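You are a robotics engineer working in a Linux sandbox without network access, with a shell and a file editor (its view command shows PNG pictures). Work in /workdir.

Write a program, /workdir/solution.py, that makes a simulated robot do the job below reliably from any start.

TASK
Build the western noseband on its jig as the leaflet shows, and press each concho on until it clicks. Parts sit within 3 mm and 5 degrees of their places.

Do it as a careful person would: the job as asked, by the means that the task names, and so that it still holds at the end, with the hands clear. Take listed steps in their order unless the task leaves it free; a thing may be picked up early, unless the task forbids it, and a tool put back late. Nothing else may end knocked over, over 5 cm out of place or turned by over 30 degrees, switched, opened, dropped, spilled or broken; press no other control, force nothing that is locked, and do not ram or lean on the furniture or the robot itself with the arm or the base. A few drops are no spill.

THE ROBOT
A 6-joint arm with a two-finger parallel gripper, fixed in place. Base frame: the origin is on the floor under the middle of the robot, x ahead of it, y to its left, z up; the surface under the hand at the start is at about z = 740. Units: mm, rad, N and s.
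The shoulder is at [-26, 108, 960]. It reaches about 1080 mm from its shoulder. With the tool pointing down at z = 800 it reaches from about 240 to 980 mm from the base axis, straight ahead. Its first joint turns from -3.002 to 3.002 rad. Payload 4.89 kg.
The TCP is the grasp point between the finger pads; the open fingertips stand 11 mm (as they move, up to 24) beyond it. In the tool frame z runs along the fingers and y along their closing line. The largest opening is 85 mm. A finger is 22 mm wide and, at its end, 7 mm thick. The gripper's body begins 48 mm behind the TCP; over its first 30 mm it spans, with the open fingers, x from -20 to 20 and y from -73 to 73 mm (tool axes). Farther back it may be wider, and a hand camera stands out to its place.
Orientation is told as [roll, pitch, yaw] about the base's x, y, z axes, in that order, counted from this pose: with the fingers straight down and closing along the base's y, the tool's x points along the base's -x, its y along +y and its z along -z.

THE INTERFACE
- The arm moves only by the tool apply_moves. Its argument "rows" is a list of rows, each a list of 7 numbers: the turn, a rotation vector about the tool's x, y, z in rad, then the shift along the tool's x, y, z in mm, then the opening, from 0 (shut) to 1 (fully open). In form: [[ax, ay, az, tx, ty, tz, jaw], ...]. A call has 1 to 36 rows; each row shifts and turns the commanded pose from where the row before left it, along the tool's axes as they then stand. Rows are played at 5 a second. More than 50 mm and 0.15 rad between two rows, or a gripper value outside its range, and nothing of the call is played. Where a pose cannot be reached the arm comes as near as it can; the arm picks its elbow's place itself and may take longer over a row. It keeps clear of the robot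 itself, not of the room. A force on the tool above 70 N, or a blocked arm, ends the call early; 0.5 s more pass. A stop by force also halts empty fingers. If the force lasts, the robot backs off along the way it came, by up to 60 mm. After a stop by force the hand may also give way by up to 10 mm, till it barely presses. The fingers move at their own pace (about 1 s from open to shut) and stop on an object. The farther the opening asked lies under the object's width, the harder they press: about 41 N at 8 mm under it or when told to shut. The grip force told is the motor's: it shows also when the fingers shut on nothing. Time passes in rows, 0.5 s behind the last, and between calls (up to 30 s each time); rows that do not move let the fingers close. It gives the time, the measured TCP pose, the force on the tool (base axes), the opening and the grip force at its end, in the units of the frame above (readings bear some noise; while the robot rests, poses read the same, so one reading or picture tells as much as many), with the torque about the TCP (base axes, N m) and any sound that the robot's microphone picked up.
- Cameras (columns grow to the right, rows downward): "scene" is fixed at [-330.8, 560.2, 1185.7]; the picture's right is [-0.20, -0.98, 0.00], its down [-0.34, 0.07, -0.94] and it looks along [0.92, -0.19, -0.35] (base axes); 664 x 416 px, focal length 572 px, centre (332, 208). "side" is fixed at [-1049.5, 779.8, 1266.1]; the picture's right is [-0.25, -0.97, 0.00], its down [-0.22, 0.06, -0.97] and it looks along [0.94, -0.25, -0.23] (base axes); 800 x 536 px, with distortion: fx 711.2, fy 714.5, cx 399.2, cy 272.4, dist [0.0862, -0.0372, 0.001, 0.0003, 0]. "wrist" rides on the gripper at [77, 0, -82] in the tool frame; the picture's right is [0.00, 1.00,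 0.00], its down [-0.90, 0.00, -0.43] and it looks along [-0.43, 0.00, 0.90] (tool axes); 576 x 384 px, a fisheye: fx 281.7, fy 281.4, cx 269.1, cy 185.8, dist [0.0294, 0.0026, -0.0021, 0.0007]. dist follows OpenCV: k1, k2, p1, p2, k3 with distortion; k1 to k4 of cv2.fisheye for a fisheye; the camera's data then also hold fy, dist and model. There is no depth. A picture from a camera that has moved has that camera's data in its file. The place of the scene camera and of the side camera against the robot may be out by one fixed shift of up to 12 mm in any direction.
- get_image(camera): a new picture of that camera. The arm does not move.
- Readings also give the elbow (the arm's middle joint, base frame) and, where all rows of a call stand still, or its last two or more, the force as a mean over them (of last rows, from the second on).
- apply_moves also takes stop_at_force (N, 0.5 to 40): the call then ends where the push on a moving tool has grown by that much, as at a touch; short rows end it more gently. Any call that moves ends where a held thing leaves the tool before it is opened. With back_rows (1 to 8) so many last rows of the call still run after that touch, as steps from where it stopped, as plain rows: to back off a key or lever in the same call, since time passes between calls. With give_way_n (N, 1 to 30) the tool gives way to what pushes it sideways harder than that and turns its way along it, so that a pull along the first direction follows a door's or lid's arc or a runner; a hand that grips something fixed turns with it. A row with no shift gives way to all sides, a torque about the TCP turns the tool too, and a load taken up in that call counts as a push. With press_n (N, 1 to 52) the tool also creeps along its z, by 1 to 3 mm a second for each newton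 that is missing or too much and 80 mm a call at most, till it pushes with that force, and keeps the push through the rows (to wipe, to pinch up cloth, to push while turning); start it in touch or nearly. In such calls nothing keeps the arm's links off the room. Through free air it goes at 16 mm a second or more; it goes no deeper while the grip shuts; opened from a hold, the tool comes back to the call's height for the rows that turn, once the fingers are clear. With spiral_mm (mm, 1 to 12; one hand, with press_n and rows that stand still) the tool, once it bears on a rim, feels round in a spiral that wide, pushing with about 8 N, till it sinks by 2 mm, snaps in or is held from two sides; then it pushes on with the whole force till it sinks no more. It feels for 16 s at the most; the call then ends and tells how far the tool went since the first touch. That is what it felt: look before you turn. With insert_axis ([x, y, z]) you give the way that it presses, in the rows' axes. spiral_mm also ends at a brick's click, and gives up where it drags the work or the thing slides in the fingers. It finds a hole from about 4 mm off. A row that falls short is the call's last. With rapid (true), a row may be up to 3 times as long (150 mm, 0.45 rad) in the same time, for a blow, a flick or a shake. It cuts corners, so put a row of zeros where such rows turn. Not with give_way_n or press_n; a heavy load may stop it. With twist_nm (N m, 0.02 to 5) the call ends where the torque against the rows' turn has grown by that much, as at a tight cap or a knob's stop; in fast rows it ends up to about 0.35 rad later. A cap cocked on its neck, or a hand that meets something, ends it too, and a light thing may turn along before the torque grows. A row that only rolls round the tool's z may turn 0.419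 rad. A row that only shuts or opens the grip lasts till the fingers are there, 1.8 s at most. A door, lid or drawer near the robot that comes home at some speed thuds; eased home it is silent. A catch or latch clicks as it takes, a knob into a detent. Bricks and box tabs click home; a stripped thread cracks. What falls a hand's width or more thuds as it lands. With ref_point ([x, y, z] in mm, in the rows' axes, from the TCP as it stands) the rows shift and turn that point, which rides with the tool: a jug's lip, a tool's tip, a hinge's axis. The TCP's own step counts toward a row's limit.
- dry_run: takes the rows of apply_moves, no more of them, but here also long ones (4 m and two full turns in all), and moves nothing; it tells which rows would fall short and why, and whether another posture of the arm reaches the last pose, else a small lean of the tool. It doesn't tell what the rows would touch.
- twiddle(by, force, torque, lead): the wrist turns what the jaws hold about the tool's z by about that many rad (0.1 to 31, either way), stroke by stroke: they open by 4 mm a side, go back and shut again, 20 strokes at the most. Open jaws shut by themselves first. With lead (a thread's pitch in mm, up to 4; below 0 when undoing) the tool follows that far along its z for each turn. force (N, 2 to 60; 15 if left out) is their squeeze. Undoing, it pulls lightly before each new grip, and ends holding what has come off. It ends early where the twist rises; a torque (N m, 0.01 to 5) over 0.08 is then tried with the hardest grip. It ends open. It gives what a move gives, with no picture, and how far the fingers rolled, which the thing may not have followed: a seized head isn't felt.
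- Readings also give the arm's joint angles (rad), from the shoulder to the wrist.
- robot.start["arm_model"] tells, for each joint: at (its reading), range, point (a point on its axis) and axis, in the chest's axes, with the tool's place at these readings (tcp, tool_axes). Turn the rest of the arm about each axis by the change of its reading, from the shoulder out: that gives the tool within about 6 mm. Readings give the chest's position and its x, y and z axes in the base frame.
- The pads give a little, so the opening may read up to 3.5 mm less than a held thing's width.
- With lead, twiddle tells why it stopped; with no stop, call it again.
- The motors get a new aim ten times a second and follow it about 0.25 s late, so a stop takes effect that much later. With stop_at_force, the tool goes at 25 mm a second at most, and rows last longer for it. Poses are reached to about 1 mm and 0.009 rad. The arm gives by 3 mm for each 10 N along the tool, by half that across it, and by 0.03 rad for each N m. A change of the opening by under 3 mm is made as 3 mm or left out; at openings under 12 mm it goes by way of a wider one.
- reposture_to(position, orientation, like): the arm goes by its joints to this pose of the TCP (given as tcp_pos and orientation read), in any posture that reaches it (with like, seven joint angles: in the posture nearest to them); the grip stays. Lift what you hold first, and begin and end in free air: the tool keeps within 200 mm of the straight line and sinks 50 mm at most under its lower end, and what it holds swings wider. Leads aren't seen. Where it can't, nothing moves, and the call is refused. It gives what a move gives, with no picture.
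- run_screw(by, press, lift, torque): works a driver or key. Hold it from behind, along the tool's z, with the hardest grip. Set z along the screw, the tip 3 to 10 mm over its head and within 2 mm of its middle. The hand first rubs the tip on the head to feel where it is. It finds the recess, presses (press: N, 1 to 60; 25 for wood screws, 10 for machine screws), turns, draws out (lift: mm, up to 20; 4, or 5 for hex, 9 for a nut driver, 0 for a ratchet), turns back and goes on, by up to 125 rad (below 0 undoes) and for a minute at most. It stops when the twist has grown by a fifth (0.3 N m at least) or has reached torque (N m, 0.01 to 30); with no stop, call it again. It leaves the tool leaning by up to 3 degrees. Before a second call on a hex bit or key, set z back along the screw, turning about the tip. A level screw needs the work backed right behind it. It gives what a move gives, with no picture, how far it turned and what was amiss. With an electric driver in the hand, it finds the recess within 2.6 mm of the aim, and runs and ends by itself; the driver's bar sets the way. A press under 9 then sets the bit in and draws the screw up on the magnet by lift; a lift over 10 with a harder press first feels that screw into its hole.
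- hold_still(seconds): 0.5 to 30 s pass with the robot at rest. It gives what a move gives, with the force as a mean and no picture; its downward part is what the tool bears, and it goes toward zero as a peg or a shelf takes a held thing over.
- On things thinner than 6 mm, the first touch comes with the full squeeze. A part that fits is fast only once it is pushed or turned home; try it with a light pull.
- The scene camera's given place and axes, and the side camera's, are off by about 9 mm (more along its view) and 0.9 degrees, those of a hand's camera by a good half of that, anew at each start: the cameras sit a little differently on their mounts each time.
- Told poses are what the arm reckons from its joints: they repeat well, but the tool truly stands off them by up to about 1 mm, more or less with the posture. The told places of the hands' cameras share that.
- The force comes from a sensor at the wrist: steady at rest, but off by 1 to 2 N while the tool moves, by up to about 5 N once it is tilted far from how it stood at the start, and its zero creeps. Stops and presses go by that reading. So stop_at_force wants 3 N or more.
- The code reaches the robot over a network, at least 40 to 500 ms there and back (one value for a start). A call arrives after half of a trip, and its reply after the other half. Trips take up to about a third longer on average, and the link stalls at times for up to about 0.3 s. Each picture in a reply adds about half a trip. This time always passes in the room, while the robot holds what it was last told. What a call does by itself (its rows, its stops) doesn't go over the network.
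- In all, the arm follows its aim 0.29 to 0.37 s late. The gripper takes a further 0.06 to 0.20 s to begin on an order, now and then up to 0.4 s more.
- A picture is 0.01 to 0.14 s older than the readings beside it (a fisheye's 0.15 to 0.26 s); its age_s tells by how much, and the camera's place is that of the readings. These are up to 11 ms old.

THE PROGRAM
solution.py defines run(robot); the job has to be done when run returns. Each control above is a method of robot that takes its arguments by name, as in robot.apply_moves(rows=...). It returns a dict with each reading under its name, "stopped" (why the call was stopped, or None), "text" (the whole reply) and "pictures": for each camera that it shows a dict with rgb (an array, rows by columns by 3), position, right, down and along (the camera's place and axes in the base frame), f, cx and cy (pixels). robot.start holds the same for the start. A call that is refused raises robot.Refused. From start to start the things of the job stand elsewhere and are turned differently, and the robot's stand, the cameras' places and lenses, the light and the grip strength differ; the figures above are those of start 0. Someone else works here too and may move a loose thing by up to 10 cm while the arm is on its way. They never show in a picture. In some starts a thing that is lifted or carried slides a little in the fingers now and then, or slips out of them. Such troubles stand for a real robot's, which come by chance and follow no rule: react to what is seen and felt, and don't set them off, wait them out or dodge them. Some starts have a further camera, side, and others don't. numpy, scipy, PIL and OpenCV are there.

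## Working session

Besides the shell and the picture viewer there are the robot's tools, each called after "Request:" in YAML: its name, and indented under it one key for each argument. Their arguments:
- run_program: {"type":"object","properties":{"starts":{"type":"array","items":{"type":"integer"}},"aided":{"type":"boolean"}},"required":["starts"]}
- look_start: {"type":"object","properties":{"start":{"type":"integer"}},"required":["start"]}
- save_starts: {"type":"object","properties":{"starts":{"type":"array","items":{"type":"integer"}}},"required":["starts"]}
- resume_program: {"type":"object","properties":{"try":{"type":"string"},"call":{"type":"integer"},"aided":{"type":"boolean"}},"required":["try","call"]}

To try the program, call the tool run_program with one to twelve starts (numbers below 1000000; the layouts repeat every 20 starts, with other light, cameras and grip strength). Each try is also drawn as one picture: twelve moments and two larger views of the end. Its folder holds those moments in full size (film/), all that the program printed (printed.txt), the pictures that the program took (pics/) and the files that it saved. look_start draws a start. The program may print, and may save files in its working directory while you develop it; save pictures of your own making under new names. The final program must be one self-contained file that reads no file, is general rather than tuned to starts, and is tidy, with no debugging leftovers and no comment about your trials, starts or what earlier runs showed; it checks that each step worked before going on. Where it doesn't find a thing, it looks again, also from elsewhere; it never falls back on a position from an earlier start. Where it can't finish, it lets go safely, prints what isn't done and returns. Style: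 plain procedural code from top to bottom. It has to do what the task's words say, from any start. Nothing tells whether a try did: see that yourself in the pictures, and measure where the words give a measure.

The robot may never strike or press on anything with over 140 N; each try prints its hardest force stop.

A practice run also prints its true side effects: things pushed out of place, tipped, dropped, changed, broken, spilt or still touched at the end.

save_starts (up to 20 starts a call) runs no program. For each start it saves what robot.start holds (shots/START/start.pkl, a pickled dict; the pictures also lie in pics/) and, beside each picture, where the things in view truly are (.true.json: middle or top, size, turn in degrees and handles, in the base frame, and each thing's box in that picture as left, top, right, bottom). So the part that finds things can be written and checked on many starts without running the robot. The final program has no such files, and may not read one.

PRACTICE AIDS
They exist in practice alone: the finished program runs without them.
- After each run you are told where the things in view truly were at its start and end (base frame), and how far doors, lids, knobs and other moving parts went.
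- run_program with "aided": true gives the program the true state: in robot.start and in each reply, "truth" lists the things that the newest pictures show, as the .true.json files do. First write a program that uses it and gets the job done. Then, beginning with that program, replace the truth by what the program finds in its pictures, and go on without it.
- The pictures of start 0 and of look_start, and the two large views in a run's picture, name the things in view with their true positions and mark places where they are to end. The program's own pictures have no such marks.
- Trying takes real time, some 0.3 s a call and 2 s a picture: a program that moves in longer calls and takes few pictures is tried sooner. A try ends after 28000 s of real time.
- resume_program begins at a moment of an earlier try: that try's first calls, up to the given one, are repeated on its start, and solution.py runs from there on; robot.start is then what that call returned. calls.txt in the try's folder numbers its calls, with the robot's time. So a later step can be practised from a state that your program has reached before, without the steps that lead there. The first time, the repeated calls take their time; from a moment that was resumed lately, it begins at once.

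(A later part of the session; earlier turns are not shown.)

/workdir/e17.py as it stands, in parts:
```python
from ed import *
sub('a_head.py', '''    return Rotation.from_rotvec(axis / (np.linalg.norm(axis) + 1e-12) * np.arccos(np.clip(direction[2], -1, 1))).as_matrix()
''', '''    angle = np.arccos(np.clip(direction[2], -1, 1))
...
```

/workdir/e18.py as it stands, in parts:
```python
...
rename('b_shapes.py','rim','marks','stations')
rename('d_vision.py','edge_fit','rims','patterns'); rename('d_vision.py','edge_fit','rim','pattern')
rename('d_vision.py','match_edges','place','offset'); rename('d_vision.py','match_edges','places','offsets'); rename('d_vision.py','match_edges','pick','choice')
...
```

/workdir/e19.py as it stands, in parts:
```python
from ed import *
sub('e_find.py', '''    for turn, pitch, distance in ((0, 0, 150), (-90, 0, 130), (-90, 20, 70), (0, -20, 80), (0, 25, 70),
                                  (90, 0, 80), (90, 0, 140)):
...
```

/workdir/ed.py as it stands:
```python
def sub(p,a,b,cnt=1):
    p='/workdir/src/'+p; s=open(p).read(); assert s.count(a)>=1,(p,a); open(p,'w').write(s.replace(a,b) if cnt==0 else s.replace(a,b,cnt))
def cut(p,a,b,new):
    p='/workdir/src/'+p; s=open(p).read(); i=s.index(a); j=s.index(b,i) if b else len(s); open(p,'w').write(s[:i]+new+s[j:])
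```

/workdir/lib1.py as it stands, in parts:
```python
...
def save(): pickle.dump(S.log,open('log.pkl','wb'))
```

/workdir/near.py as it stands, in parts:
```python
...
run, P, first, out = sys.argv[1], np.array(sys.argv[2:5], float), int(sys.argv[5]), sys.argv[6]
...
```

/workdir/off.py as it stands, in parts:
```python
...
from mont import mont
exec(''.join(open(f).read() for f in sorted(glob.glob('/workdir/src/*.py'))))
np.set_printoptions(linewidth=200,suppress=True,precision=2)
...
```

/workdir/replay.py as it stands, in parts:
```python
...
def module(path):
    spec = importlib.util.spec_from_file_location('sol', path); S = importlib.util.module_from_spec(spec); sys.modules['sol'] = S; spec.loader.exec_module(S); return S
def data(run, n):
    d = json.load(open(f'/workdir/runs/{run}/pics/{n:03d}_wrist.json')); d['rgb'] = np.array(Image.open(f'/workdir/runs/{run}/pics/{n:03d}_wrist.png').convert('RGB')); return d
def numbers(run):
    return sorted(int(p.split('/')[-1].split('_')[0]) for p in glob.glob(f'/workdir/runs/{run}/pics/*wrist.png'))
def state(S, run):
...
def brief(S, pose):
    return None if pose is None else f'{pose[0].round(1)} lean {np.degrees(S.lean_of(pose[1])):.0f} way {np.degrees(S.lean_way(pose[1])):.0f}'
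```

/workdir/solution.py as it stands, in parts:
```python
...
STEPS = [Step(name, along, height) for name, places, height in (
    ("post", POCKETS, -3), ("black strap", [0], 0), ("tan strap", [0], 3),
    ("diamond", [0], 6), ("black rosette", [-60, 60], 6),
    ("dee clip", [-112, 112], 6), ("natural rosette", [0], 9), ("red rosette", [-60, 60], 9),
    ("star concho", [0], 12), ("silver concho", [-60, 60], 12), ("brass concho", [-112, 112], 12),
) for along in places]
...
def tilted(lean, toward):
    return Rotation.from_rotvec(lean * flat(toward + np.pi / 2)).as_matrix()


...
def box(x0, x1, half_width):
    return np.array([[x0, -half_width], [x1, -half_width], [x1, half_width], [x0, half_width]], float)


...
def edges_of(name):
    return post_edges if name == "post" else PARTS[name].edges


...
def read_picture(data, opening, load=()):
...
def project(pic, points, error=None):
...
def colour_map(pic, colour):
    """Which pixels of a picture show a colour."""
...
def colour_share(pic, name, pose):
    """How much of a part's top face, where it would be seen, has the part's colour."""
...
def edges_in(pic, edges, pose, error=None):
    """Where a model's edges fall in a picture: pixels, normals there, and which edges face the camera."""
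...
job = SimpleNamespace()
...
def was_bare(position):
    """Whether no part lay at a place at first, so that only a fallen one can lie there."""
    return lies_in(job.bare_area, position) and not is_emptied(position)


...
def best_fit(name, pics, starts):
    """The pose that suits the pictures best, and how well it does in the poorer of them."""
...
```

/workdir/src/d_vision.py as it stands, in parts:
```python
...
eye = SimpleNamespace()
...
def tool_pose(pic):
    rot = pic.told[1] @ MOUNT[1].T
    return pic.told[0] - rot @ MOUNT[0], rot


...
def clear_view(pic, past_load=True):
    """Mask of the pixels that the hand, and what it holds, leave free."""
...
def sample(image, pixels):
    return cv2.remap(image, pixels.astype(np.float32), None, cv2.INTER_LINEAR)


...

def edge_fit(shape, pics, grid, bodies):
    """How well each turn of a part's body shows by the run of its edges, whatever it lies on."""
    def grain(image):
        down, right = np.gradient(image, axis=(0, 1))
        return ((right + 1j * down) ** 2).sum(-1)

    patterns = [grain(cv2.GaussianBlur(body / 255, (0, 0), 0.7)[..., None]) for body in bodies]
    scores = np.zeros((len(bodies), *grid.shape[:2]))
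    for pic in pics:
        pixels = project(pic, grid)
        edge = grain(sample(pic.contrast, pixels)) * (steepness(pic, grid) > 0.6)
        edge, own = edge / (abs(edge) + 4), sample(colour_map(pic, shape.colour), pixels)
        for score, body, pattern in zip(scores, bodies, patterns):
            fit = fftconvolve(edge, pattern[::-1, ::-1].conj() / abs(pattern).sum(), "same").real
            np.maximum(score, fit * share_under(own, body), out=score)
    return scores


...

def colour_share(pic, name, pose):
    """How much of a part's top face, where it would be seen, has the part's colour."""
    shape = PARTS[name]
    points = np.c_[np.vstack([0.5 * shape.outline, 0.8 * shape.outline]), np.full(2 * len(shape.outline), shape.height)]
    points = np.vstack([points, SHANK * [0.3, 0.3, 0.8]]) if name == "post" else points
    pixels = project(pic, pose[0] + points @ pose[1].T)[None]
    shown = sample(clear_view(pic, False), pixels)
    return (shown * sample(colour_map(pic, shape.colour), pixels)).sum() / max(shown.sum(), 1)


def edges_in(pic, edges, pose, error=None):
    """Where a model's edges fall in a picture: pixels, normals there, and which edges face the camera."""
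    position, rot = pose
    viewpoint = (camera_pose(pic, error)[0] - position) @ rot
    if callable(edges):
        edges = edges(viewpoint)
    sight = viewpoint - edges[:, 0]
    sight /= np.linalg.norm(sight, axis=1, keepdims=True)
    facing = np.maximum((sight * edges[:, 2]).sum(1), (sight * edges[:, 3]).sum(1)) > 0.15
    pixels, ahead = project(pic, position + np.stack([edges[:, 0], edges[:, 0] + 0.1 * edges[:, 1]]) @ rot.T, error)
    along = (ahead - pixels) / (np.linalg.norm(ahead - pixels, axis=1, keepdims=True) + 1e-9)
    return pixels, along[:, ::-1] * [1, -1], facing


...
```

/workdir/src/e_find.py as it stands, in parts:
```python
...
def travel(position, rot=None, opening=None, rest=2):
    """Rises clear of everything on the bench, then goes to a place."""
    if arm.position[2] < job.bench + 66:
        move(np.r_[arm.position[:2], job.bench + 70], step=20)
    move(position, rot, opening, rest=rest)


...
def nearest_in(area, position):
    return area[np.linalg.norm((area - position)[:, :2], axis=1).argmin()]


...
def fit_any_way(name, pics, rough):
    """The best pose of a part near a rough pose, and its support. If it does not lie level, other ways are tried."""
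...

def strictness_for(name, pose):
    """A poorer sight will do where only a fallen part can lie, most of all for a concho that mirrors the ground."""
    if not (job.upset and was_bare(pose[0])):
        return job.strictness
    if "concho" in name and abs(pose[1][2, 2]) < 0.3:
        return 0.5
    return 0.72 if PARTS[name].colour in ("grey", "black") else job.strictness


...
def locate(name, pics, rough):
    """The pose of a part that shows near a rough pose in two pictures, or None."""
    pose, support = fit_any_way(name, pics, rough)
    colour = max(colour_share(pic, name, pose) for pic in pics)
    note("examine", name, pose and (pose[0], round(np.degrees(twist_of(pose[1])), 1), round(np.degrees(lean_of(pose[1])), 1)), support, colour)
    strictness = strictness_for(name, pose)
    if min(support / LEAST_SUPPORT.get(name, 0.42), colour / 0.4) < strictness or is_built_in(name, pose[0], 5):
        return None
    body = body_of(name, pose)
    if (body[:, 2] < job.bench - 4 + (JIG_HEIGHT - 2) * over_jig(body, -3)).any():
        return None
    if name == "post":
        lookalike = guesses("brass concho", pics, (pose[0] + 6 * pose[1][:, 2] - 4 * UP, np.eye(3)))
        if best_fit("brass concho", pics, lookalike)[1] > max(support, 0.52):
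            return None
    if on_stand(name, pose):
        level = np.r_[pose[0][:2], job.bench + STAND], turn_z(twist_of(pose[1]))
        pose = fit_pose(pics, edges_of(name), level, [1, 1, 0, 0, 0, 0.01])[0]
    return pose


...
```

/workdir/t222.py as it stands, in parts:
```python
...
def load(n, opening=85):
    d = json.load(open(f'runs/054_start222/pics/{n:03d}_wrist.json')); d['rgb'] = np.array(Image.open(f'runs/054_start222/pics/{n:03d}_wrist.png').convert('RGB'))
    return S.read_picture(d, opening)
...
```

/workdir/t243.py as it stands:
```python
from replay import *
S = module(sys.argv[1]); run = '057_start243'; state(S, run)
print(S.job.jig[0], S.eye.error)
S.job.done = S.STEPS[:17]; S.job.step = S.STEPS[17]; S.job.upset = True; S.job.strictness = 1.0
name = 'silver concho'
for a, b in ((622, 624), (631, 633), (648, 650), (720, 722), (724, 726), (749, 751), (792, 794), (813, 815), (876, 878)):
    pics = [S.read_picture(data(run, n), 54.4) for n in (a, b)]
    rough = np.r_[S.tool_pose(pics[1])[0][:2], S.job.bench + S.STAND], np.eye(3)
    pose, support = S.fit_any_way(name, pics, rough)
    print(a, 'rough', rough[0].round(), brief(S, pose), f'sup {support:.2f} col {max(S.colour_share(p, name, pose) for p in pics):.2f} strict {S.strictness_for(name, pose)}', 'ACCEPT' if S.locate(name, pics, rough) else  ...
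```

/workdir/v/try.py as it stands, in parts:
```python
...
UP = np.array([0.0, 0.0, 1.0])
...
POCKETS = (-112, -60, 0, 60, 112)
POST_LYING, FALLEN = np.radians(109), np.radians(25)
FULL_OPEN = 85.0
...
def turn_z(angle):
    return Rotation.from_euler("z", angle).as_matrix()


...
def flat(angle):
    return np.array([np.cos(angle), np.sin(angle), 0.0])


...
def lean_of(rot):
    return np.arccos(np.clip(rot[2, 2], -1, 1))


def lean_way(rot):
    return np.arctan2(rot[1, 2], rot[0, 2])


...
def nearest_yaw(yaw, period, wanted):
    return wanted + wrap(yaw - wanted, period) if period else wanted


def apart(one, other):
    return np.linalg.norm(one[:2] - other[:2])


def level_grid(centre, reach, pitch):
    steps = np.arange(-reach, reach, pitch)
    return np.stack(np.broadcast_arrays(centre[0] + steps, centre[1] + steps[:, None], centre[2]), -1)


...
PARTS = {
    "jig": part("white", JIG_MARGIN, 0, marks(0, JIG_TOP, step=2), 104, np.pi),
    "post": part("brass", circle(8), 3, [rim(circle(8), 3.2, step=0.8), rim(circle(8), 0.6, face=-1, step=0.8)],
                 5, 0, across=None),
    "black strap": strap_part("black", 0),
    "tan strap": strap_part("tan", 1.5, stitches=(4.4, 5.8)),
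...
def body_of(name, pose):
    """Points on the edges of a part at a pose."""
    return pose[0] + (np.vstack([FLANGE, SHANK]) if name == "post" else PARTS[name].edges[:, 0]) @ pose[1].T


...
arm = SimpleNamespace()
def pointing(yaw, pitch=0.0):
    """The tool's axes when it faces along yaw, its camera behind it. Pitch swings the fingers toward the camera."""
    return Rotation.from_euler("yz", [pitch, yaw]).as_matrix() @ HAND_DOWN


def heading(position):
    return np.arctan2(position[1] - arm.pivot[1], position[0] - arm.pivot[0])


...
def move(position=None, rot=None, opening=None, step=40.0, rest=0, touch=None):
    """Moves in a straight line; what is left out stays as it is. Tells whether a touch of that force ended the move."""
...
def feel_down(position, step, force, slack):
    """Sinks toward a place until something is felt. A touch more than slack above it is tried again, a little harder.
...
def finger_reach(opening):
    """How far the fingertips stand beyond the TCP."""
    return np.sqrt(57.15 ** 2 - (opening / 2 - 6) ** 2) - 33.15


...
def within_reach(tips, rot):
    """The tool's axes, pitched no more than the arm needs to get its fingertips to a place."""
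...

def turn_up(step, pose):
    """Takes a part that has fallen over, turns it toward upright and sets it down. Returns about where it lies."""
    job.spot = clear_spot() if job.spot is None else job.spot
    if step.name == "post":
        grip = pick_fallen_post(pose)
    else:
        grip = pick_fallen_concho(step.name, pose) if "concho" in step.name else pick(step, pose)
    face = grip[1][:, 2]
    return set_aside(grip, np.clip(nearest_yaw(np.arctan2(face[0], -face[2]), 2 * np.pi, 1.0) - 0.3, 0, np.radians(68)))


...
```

```bash
cd /workdir && cat > t243b.py <<'EOF'
from replay import *
from PIL import ImageDraw
S = module(sys.argv[1]); run = '057_start243'; state(S, run)
S.job.done = S.STEPS[:17]; S.job.step = S.STEPS[17]; S.job.upset = True; S.job.strictness = 1.0
name = 'silver concho'; tiles = []
for a, b in ((622, 624), (631, 633), (648, 650), (720, 722), (749, 751), (792, 794)):
    pics = [S.read_picture(data(run, n), 54.4) for n in (a, b)]
    starts = [(np.array([x, y, S.job.bench + 9 + 12.2]), S.tilted(np.pi/2, np.radians(w))) for x, y in ((840, 141), (843, 138), (837, 137), (844, 143)) for w in (-75, -55, -35, -15)]
    pose, support = S.best_fit(name, pics, starts)
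    print(a, brief(S, pose), f'sup {support:.2f} col {max(S.colour_share(p, name, pose) for p in pics):.2f} bare {S.was_bare(pose[0])}')
    if a in (622, 648, 720):
      for p in pics:
        u = S.project(p, pose[0]); box = (u[0]-50, u[1]-50, u[0]+50, u[1]+50); box = tuple(int(v) for v in box)
        im = Image.fromarray(p.rgb.astype(np.uint8)).crop(box).resize((250, 250), Image.LANCZOS); d = ImageDraw.Draw(im)
        px, _, sh = S.edges_in(p, S.edges_of(name), pose)
        for q in px[sh]: d.point(tuple((q + .5 - box[:2]) * 2.5), fill=(255, 0, 0))
        m = Image.fromarray(np.dstack([255*S.colour_map(p, c) for c in ('grey', 'white', 'wood')]).astype(np.uint8)).crop(box).resize((250, 250), Image.NEAREST)
        tiles.append(np.vstack([np.array(im), np.array(m)]))
Image.fromarray(np.hstack(tiles)).save('v/t243.png')
EOF
time python3 t243b.py solution.py
```

```text
622 [837.5 138.6 761.2] lean 86 way -35 sup 0.49 col 0.91 bare False
631 [837.3 138.7 761.4] lean 86 way -34 sup 0.48 col 0.93 bare False
648 [836.6 137.4 762.3] lean 90 way -31 sup 0.61 col 0.51 bare False
720 [837.2 138.9 761.9] lean 87 way -34 sup 0.47 col 0.85 bare False
749 [837.9 140.4 762.5] lean 91 way -31 sup 0.57 col 0.45 bare False
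792 [837.6 138.5 761. ] lean 86 way -35 sup 0.50 col 0.84 bare False
real	0m15.065s
user	0m17.312s
sys	0m0.738s
```

View /workdir/v/t243.png

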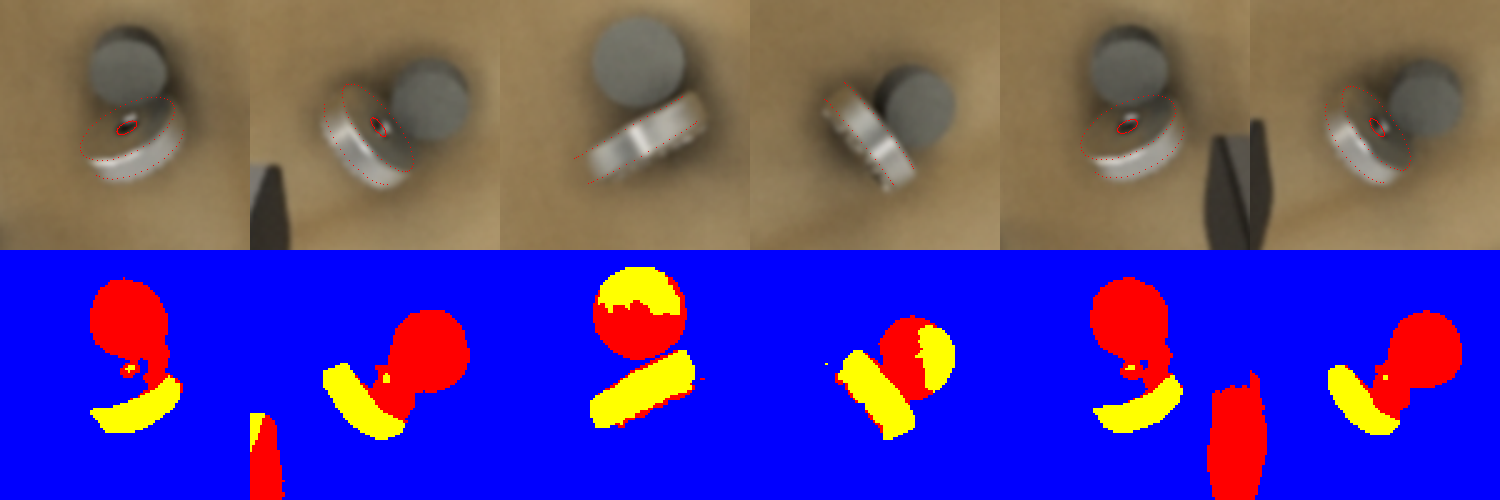

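```bash
cd /workdir
cp -r src src_v6 && python3 - <<'EOF'
from ed import sub
sub('d_vision.py', '''def edge_fit(shape, pics, grid, bodies):
    """How well each turn of a part's body shows by the run of its edges, whatever it lies on."""
    def grain(image):
        down, right = np.gradient(image, axis=(0, 1))
        return ((right + 1j * down) ** 2).sum(-1)

''', '''def grain(image):
    """The run of the edges in an image, as complex numbers with twice the angle of the edges' normals."""
    down, right = np.gradient(image, axis=(0, 1))
    return ((right + 1j * down) ** 2).sum(-1)


def edge_fit(shape, pics, grid, bodies):
    """How well each turn of a part's body shows by the run of its edges, whatever it lies on."""
''')
sub('d_vision.py', '''def colour_share(pic, name, pose):''', '''def outline_fit(pic, shape, centre, rots, grid):
    """How well a part's edges show in a picture, for each of its turns and each place of a grid round centre."""
    focus, blur = project(pic, centre), 1 + shape.size / 25
    edge = grain(cv2.getRectSubPix(pic.contrast[..., 0], (361, 361), tuple(focus.tolist()))[..., None])
    edge = edge / (abs(edge) + 4)
    edge = [cv2.GaussianBlur(layer.astype(np.float32), (0, 0), blur)[::2, ::2] for layer in (edge.real, edge.imag)]
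    cells, scores = (project(pic, grid) - focus + 180) / 2, []
    for rot in rots:
        pixels, normals, shown = edges_in(pic, shape.edges, (centre, rot))
        columns, rows = np.clip((pixels[shown] - focus) / 2 + 45, 0, 90).round().astype(int).T
        pattern = np.zeros((91, 91), complex)
        np.add.at(pattern, (rows, columns), (normals[shown] @ [1, 1j]) ** 2 / max(shown.sum(), 1))
        fit = cv2.filter2D(edge[0], -1, pattern.real) + cv2.filter2D(edge[1], -1, pattern.imag)
        scores.append(sample(fit, cells))
    return np.array(scores)


def spot_on_edge(name, pics, near):
    """Rough poses of a flat part that stands on its edge near a pose, the best first."""
    shape = PARTS[name]
    sides = (shape.across, -shape.across) if shape.across else (0.0,)
    rots = [tilted(lean, toward) @ turn_z(toward + side) for lean in (1.25, np.pi / 2) for side in sides
            for toward in np.arange(30) * np.pi / 15]
    centre = near[0] + 8 * UP
    for reach in (24, 10):
        grid = np.vstack([level_grid(centre + z * UP, reach, 1.2) for z in np.arange(-reach, reach, 1.5)])
        scores = sum(outline_fit(pic, shape, centre, rots, grid) for pic in pics).reshape(len(rots), -1)
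        poses = [(grid.reshape(-1, 3)[scores[k].argmax()], rots[k]) for k in np.argsort(-scores.max(1))[:4]]
        centre = poses[0][0]
    return poses


def colour_share(pic, name, pose):''')
EOF
./final.sh v/try.py; cat > tedge.py <<'EOF'
from replay import *
import time
S = module(sys.argv[1])
def test(run, name, pairs, opening):
    state(S, run)
    for a, b in pairs:
        pics = [S.read_picture(data(run, n), opening) for n in (a, b)]
        rough = np.r_[S.tool_pose(pics[1])[0][:2], S.job.bench + S.STAND], np.eye(3)
        t = time.time(); starts = S.spot_on_edge(name, pics, rough); t = time.time() - t
        pose, support = S.best_fit(name, pics, starts)
        print(a, 'rough', rough[0].round()[:2], 'start', brief(S, starts[0]), '->', brief(S, pose), f'sup {support:.2f} col {max(S.colour_share(p, name, pose) for p in pics):.2f} {t:.1f}s')
test('057_start243', 'silver concho', ((622, 624), (631, 633), (648, 650), (720, 722), (724, 726), (749, 751), (792, 794)), 54.4)
test('057_start239', 'diamond', ((318, 320), (345, 347), (386, 388)), 74.3)
EOF
python3 tedge.py v/try.py
```

```text
final built
622 rough [833. 150.] start [841.1 136.4 761.6] lean 72 way -36 -> [845.4 135.7 755.5] lean 69 way -25 sup 0.36 col 0.36 2.5s
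631 rough [835. 144.] start [841.1 136.  761.6] lean 72 way -24 -> [840.6 136.2 761.6] lean 72 way -25 sup 0.41 col 0.49 2.2s
648 rough [887.  85.] start [901.9  63.9 793.1] lean 72 way -60 -> [918.6  69.6 786.9] lean 60 way -45 sup 0.06 col 0.00 2.3s
720 rough [820. 143.] start [841.2 136.2 760.1] lean 72 way -36 -> [838.4 135.5 764.8] lean 68 way -28 sup 0.46 col 0.49 3.1s
724 rough [940. 130.] start [969.2 115.5 778.1] lean 72 way -60 -> [971.6 114.4 780.2] lean 62 way -42 sup 0.09 col 0.00 1.9s
749 rough [880.  82.] start [908.5  59.7 779.6] lean 72 way -60 -> [911.3  66.5 789.7] lean 61 way -44 sup 0.08 col 0.00 1.9s
792 rough [819. 150.] start [841.5 133.5 757.1] lean 72 way -48 -> [847.  137.4 755.9] lean 66 way -18 sup 0.42 col 0.46 1.8s
318 rough [819. 182.] start [818.4 201.2 773.7] lean 90 way -120 -> [818.8 202.  771.8] lean 89 way -120 sup 0.78 col 0.88 3.6s
345 rough [817. 201.] start [817.8 197.8 776.7] lean 90 way 60 -> [819.2 201.6 771.6] lean 90 way -119 sup 0.76 col 0.88 3.5s
386 rough [815. 197.] start [819.9 202.7 769.2] lean 90 way -120 -> [819.  202.1 771.2] lean 89 way -120 sup 0.71 col 0.88 3.5s
```

```bash
cd /workdir && python3 - <<'EOF'
from ed import cut
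cut('d_vision.py', 'def spot_on_edge(', 'def colour_share(', '''def spot_on_edge(name, pics, near, lean):
    """Rough poses of a flat part that stands on its edge near a pose and leans about so much, the best first."""
    shape = PARTS[name]
    sides = (shape.across, -shape.across) if shape.across else (0.0,)
    rots = [tilted(lean, toward) @ turn_z(toward + side) for side in sides for toward in np.arange(30) * np.pi / 15]
    poses = [(near[0] + 8 * UP, None)]
    for reach in (24, 10):
        centre = poses[0][0]
        grid = np.vstack([level_grid(centre + z * UP, reach, 1.2) for z in np.arange(-reach, reach, 1.5)])
        scores = sum(outline_fit(pic, shape, centre, rots, grid) for pic in pics).reshape(len(rots), -1)
        poses = [(grid.reshape(-1, 3)[scores[k].argmax()], rots[k]) for k in np.argsort(-scores.max(1))[:3]]
    return poses


''')
EOF
./final.sh v/try.py; sed -i 's/starts = S.spot_on_edge(name, pics, rough)/starts = S.spot_on_edge(name, pics, rough, np.pi\/2) + S.spot_on_edge(name, pics, rough, 1.2)/' tedge.py; python3 tedge.py v/try.py
```

```text
final built
622 rough [833. 150.] start [837.5 138.8 761.6] lean 90 way -24 -> [837.9 138.6 760.4] lean 86 way -36 sup 0.49 col 0.91 1.9s
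631 rough [835. 144.] start [847.1 146.8 757.1] lean 90 way 24 -> [846.1 137.6 755.3] lean 69 way -18 sup 0.45 col 0.37 1.8s
648 rough [887.  85.] start [857.5  60.3 793.1] lean 90 way 180 -> [919.3  67.  782. ] lean 64 way -45 sup 0.10 col 0.00 1.8s
720 rough [820. 143.] start [849.6 143.4 763.1] lean 90 way 24 -> [836.9 139.2 762.8] lean 91 way -29 sup 0.48 col 0.77 1.8s
724 rough [940. 130.] start [910.4 103.5 794.6] lean 90 way 180 -> [969.5 116.6 776.4] lean 58 way -49 sup 0.37 col 0.00 1.9s
749 rough [880.  82.] start [900.1  47.7 794.6] lean 90 way -96 -> [912.6  63.7 785.3] lean 61 way -46 sup 0.09 col 0.00 1.8s
792 rough [819. 150.] start [836.7 139.5 763.1] lean 90 way -24 -> [837.  139.4 762.4] lean 93 way -25 sup 0.50 col 0.87 1.8s
318 rough [819. 182.] start [818.4 201.2 773.7] lean 90 way -120 -> [818.8 201.9 771.9] lean 89 way -120 sup 0.78 col 0.88 3.6s
345 rough [817. 201.] start [817.8 197.8 776.7] lean 90 way 60 -> [819.2 201.6 771.6] lean 90 way -119 sup 0.76 col 0.88 3.5s
386 rough [815. 197.] start [819.9 202.7 769.2] lean 90 way -120 -> [819.  202.1 771.2] lean 89 way -120 sup 0.71 col 0.88 3.5s
```

```bash
cd /workdir && grep -n "def locate" -A12 src/e_find.py && python3 - <<'EOF'
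from ed import sub
sub('e_find.py', '''def strictness_for(name, pose):''', '''def fit_on_edge(name, pics, rough):
    """The best pose of a flat part that stands on its edge near a rough pose, and its support."""
    starts = [start for lean in (1.2, np.pi / 2) for start in spot_on_edge(name, pics, rough, lean)
              if max(colour_share(pic, name, start) for pic in pics) > 0.3]
    return best_fit(name, pics, starts) if starts else (rough, 0.0)


def strictness_for(name, pose):''')
sub('e_find.py', '''    pose, support = fit_any_way(name, pics, rough)
''', '''    pose, support = fit_any_way(name, pics, rough)
    if support < 0.5 and name != "post" and "strap" not in name:
        on_edge = fit_on_edge(name, pics, rough)
        pose, support = on_edge if on_edge[1] > max(support, 0.45) else (pose, support)
''')
sub('a_head.py', '''POST_LYING, FALLEN = np.radians(109), np.radians(25)''', '''POST_LYING, ON_EDGE, FALLEN = np.radians([109, 80, 25])''')
import glob, os
f = [os.path.basename(p) for p in glob.glob('/workdir/src/*.py') if 'def turn_up' in open(p).read()][0]; print(f)
sub(f, '''def turn_up(step, pose):
    """Takes a part that has fallen over, turns it toward upright and sets it down. Returns about where it lies."""
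''', '''def topple(name, pose):
    """Pushes a flat part that stands on its edge back toward where it lay at first, so that it lands face up.

    Returns about where it lies.
    """
    inside = lambda point: apart(nearest_in(job.bare_area, point), point)
    way = max((flat(lean_way(pose[1]) + turn) for turn in (0, np.pi)), key=lambda way: inside(pose[0] + 15 * way))
    top = body_of(name, pose)[:, 2].max()
    start = np.r_[pose[0][:2], max(top - 10, pose[0][2] + 4) + finger_reach(0)] - 22 * way
    yaw = nearest_yaw(lean_way(pose[1]), np.pi / 2, heading(start))
    travel(start + 40 * UP, within_reach(start - finger_reach(0) * UP, pointing(yaw)), opening=0)
    feel_down(start, 5, 4, 0)
    move(arm.position + 34 * way, step=4, rest=1, touch=5)
    return pose[0] + 10 * way - 8 * UP, np.eye(3)


def turn_up(step, pose):
    """Takes a part that has fallen over, turns it toward upright and sets it down. Returns about where it lies."""
    if lean_of(pose[1]) > ON_EDGE and step.name != "post" and "concho" not in step.name:
        return topple(step.name, pose)
''')
EOF
./final.sh v/try.py; cat > tfalse.py <<'EOF'
from replay import *
import cv2
from multiprocessing import Pool
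S = module(sys.argv[1]); run, first = sys.argv[2], int(sys.argv[3]); names = sys.argv[4:]
state(S, run); cv2.setNumThreads(1)
ns = [n for n in numbers(run) if n >= first]
tool = {}
for n in ns:
    d = json.load(open(f'/workdir/runs/{run}/pics/{n:03d}_wrist.json')); d['rgb'] = np.zeros((4, 4, 3)); tool[n] = S.tool_pose(S.read_picture(d, 85))[0]
pairs, k = [], 0
while k < len(ns) - 1:
    a, b = ns[k:k + 2]
    if abs(tool[a][2] - S.job.bench - 72) < 4 and np.linalg.norm(tool[a] - tool[b]) < 6: pairs.append((a, b)); k += 1
    k += 1
def one(job):
    (a, b), name = job
    pics = [S.read_picture(data(run, n), 56) for n in (a, b)]
    rough = np.r_[tool[b][:2], S.job.bench + S.STAND], np.eye(3)
    pose, support = S.fit_on_edge(name, pics, rough)
    return support, f'{a} {name} rough {rough[0][:2].round()} {brief(S, pose)} sup {support:.2f} col {max(S.colour_share(p, name, pose) for p in pics):.2f}'
with Pool(2) as pool: out = pool.map(one, [(p, n) for p in pairs for n in names])
print(len(out), 'tests'); print('\n'.join(t for s, t in sorted(out, reverse=True)[:12]))
EOF
export OMP_NUM_THREADS=1 OPENBLAS_NUM_THREADS=1; time python3 tfalse.py v/try.py 057_start243 615 "silver concho"
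```

```text
289:def locate(name, pics, rough):
290-    """The pose of a part that shows near a rough pose in two pictures, or None."""
291-    pose, support = fit_any_way(name, pics, rough)
292-    colour = max(colour_share(pic, name, pose) for pic in pics)
293-    note("examine", name, pose and (pose[0], round(np.degrees(twist_of(pose[1])), 1), round(np.degrees(lean_of(pose[1])), 1)), support, colour)
294-    strictness = strictness_for(name, pose)
295-    if min(support / LEAST_SUPPORT.get(name, 0.42), colour / 0.4) < strictness or is_built_in(name, pose[0], 5):
296-        return None
297-    body = body_of(name, pose)
298-    if (body[:, 2] < job.bench - 4 + (JIG_HEIGHT - 2) * over_jig(body, -3)).any():
299-        return None
300-    if name == "post":
301-        lookalike = guesses("brass concho", pics, (pose[0] + 6 * pose[1][:, 2] - 4 * UP, np.eye(3)))
f_handle.py
final built
52 tests
863 silver concho rough [893. 371.] [891.3 404.7 749.6] lean 61 way 47 sup 0.57 col 1.00
800 silver concho rough [607. 331.] [608.3 353.8 758.1] lean 80 way -23 sup 0.54 col 1.00
792 silver concho rough [819. 150.] [837.  139.4 762.4] lean 93 way -25 sup 0.50 col 0.87
622 silver concho rough [833. 150.] [837.9 138.6 760.4] lean 86 way -36 sup 0.49 col 0.91
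720 silver concho rough [820. 143.] [836.9 139.2 762.8] lean 91 way -29 sup 0.48 col 0.77
631 silver concho rough [835. 144.] [846.1 137.6 755.3] lean 69 way -18 sup 0.45 col 0.37
804 silver concho rough [697. 406.] [670.9 411.7 772.2] lean 85 way 142 sup 0.40 col 1.00
872 silver concho rough [697. 405.] [666.7 406.1 771.4] lean 85 way 143 sup 0.40 col 1.00
788 silver concho rough [619. 649.] [646.4 647.7 750.4] lean 60 way 45 sup 0.37 col 1.00
728 silver concho rough [890. 315.] [910.8 326.5 785.9] lean 62 way 41 sup 0.36 col 0.65
652 silver concho rough [598. 611.] [612.5 632.6 784.6] lean 71 way 42 sup 0.33 col 1.00
741 silver concho rough [622. 649.] [650.2 647.5 746.8] lean 61 way 45 sup 0.33 col 1.00
real	1m10.587s
user	2m6.019s
sys	0m3.881s
```

```bash
cd /workdir && python3 - <<'EOF'
from ed import sub, cut
sub('d_vision.py', '''def edges_in(pic, edges, pose, error=None):''', '''def colour_around(pic, name, pose):
    """How much of what shows just outside a part has the part's own colour."""
    free = clear_view(pic)
    body = cv2.fillConvexPoly(0 * free, cv2.convexHull(project(pic, body_of(name, pose)).astype(np.int32)), 1)
    ring = free * (cv2.dilate(body, np.ones((21, 21))) - cv2.dilate(body, np.ones((7, 7))))
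    return (ring * colour_map(pic, PARTS[name].colour)).sum() / max(ring.sum(), 1)


def edges_in(pic, edges, pose, error=None):''')
EOF
./final.sh v/try.py; sed -i "s/for p in pics):.2f}'$/for p in pics):.2f} around {[round(float(S.colour_around(p, name, pose)), 2) for p in pics]}'/" tfalse.py; export OMP_NUM_THREADS=1 OPENBLAS_NUM_THREADS=1; python3 tfalse.py v/try.py 057_start243 615 "silver concho" "brass concho" "star concho"
```

```text
final built
156 tests
863 silver concho rough [893. 371.] [891.3 404.7 749.6] lean 61 way 47 sup 0.57 col 1.00 around [0.58, 0.49]
863 star concho rough [893. 371.] [895.8 400.4 749.5] lean 60 way 46 sup 0.55 col 1.00 around [0.57, 0.5]
800 silver concho rough [607. 331.] [608.3 353.8 758.1] lean 80 way -23 sup 0.54 col 1.00 around [0.56, 0.52]
792 silver concho rough [819. 150.] [837.  139.4 762.4] lean 93 way -25 sup 0.50 col 0.87 around [0.17, 0.19]
622 silver concho rough [833. 150.] [837.9 138.6 760.4] lean 86 way -36 sup 0.49 col 0.91 around [0.16, 0.18]
720 silver concho rough [820. 143.] [836.9 139.2 762.8] lean 91 way -29 sup 0.48 col 0.77 around [0.16, 0.18]
800 star concho rough [607. 331.] [608.  354.  761.6] lean 79 way -25 sup 0.47 col 1.00 around [0.57, 0.52]
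788 star concho rough [619. 649.] [647.3 657.8 739.5] lean 66 way 48 sup 0.46 col 1.00 around [0.6, 0.57]
631 silver concho rough [835. 144.] [846.1 137.6 755.3] lean 69 way -18 sup 0.45 col 0.37 around [0.18, 0.14]
804 silver concho rough [697. 406.] [670.9 411.7 772.2] lean 85 way 142 sup 0.40 col 1.00 around [0.45, 0.51]
720 star concho rough [820. 143.] [837.4 138.7 761.3] lean 82 way -35 sup 0.40 col 0.68 around [0.16, 0.16]
728 star concho rough [890. 315.] [907.  329.1 786.8] lean 61 way 45 sup 0.40 col 0.55 around [0.36, 0.0]
```

```bash
cd /workdir && ls && cat final.sh build.sh && wc -l src/*
```

```text
__pycache__
build.sh
cal0.pkl
cal1.py
cam.py
dev.py
devhead.py
ds.py
e1.py
e10.py
e11.py
e12.py
e13.py
e14.py
e15.py
e16.py
e17.py
e18.py
e19.py
e2.py
e20.py
e3.py
e4.py
e5.py
e6.py
e7.py
e8.py
e9.py
ed.py
ends.py
endshots.py
endshots2.py
final.sh
lib0.py
lib1.py
mont.py
n.sh
near.py
off.py
pics
replay.py
runs
sheet.py
shots
show.py
slips.py
solution.py
src
src_v1
src_v2
src_v3
src_v4
src_v5
src_v6
start0
stats.py
steps.py
sup.py
sup2.py
sw.py
t1.py
t10.py
t11.py
t12.py
t13.py
t14.py
t15.py
t16.py
t17.py
t18.py
t19.py
t2.py
t20.py
t21.py
t22.py
t222.py
t23.py
t24.py
t243.py
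t243b.py
t25.py
t26.py
t27.py
t28.py
t29.py
t3.py
t30.py
t31.py
t32.py
t33.py
t34.py
t35.py
t36.py
t37.py
t38.py
t39.py
t4.py
t40.py
t41.py
t42.py
t43.py
t44.py
t45.py
t46.py
t47.py
t48.py
t49.py
t5.py
t50.py
t6.py
t7.py
t8.py
t9.py
tedge.py
tfalse.py
tpost.py
truth.py
v
x1.py
x2.py
x3.py
x4.py
x5.py
x6.json
x6.py
x7.py
xdee.py
xdrop.py
xfull.py
xposts.py
xstrap.py
#!/bin/bash
# builds the final solution.py from src only, without the dev notes
cd /workdir
cat src/*.py | grep -vE '^\s*(if .*: )?note\(' | python3 -c "import sys; print(sys.stdin.read().rstrip())" > ${1:-solution.py}
python3 -m py_compile ${1:-solution.py} && grep -nE 'note\(|brief\(|mark\(\)' ${1:-solution.py}; echo final built
#!/bin/bash
# usage: build.sh [experiment file]
cd /workdir
cat src/*.py devhead.py $1 > solution.py && python3 -m py_compile solution.py && echo built
  107 src/a_head.py
  136 src/b_shapes.py
  116 src/c_arm.py
  362 src/d_vision.py
  399 src/e_find.py
  371 src/f_handle.py
  202 src/g_job.py
 1693 total
```

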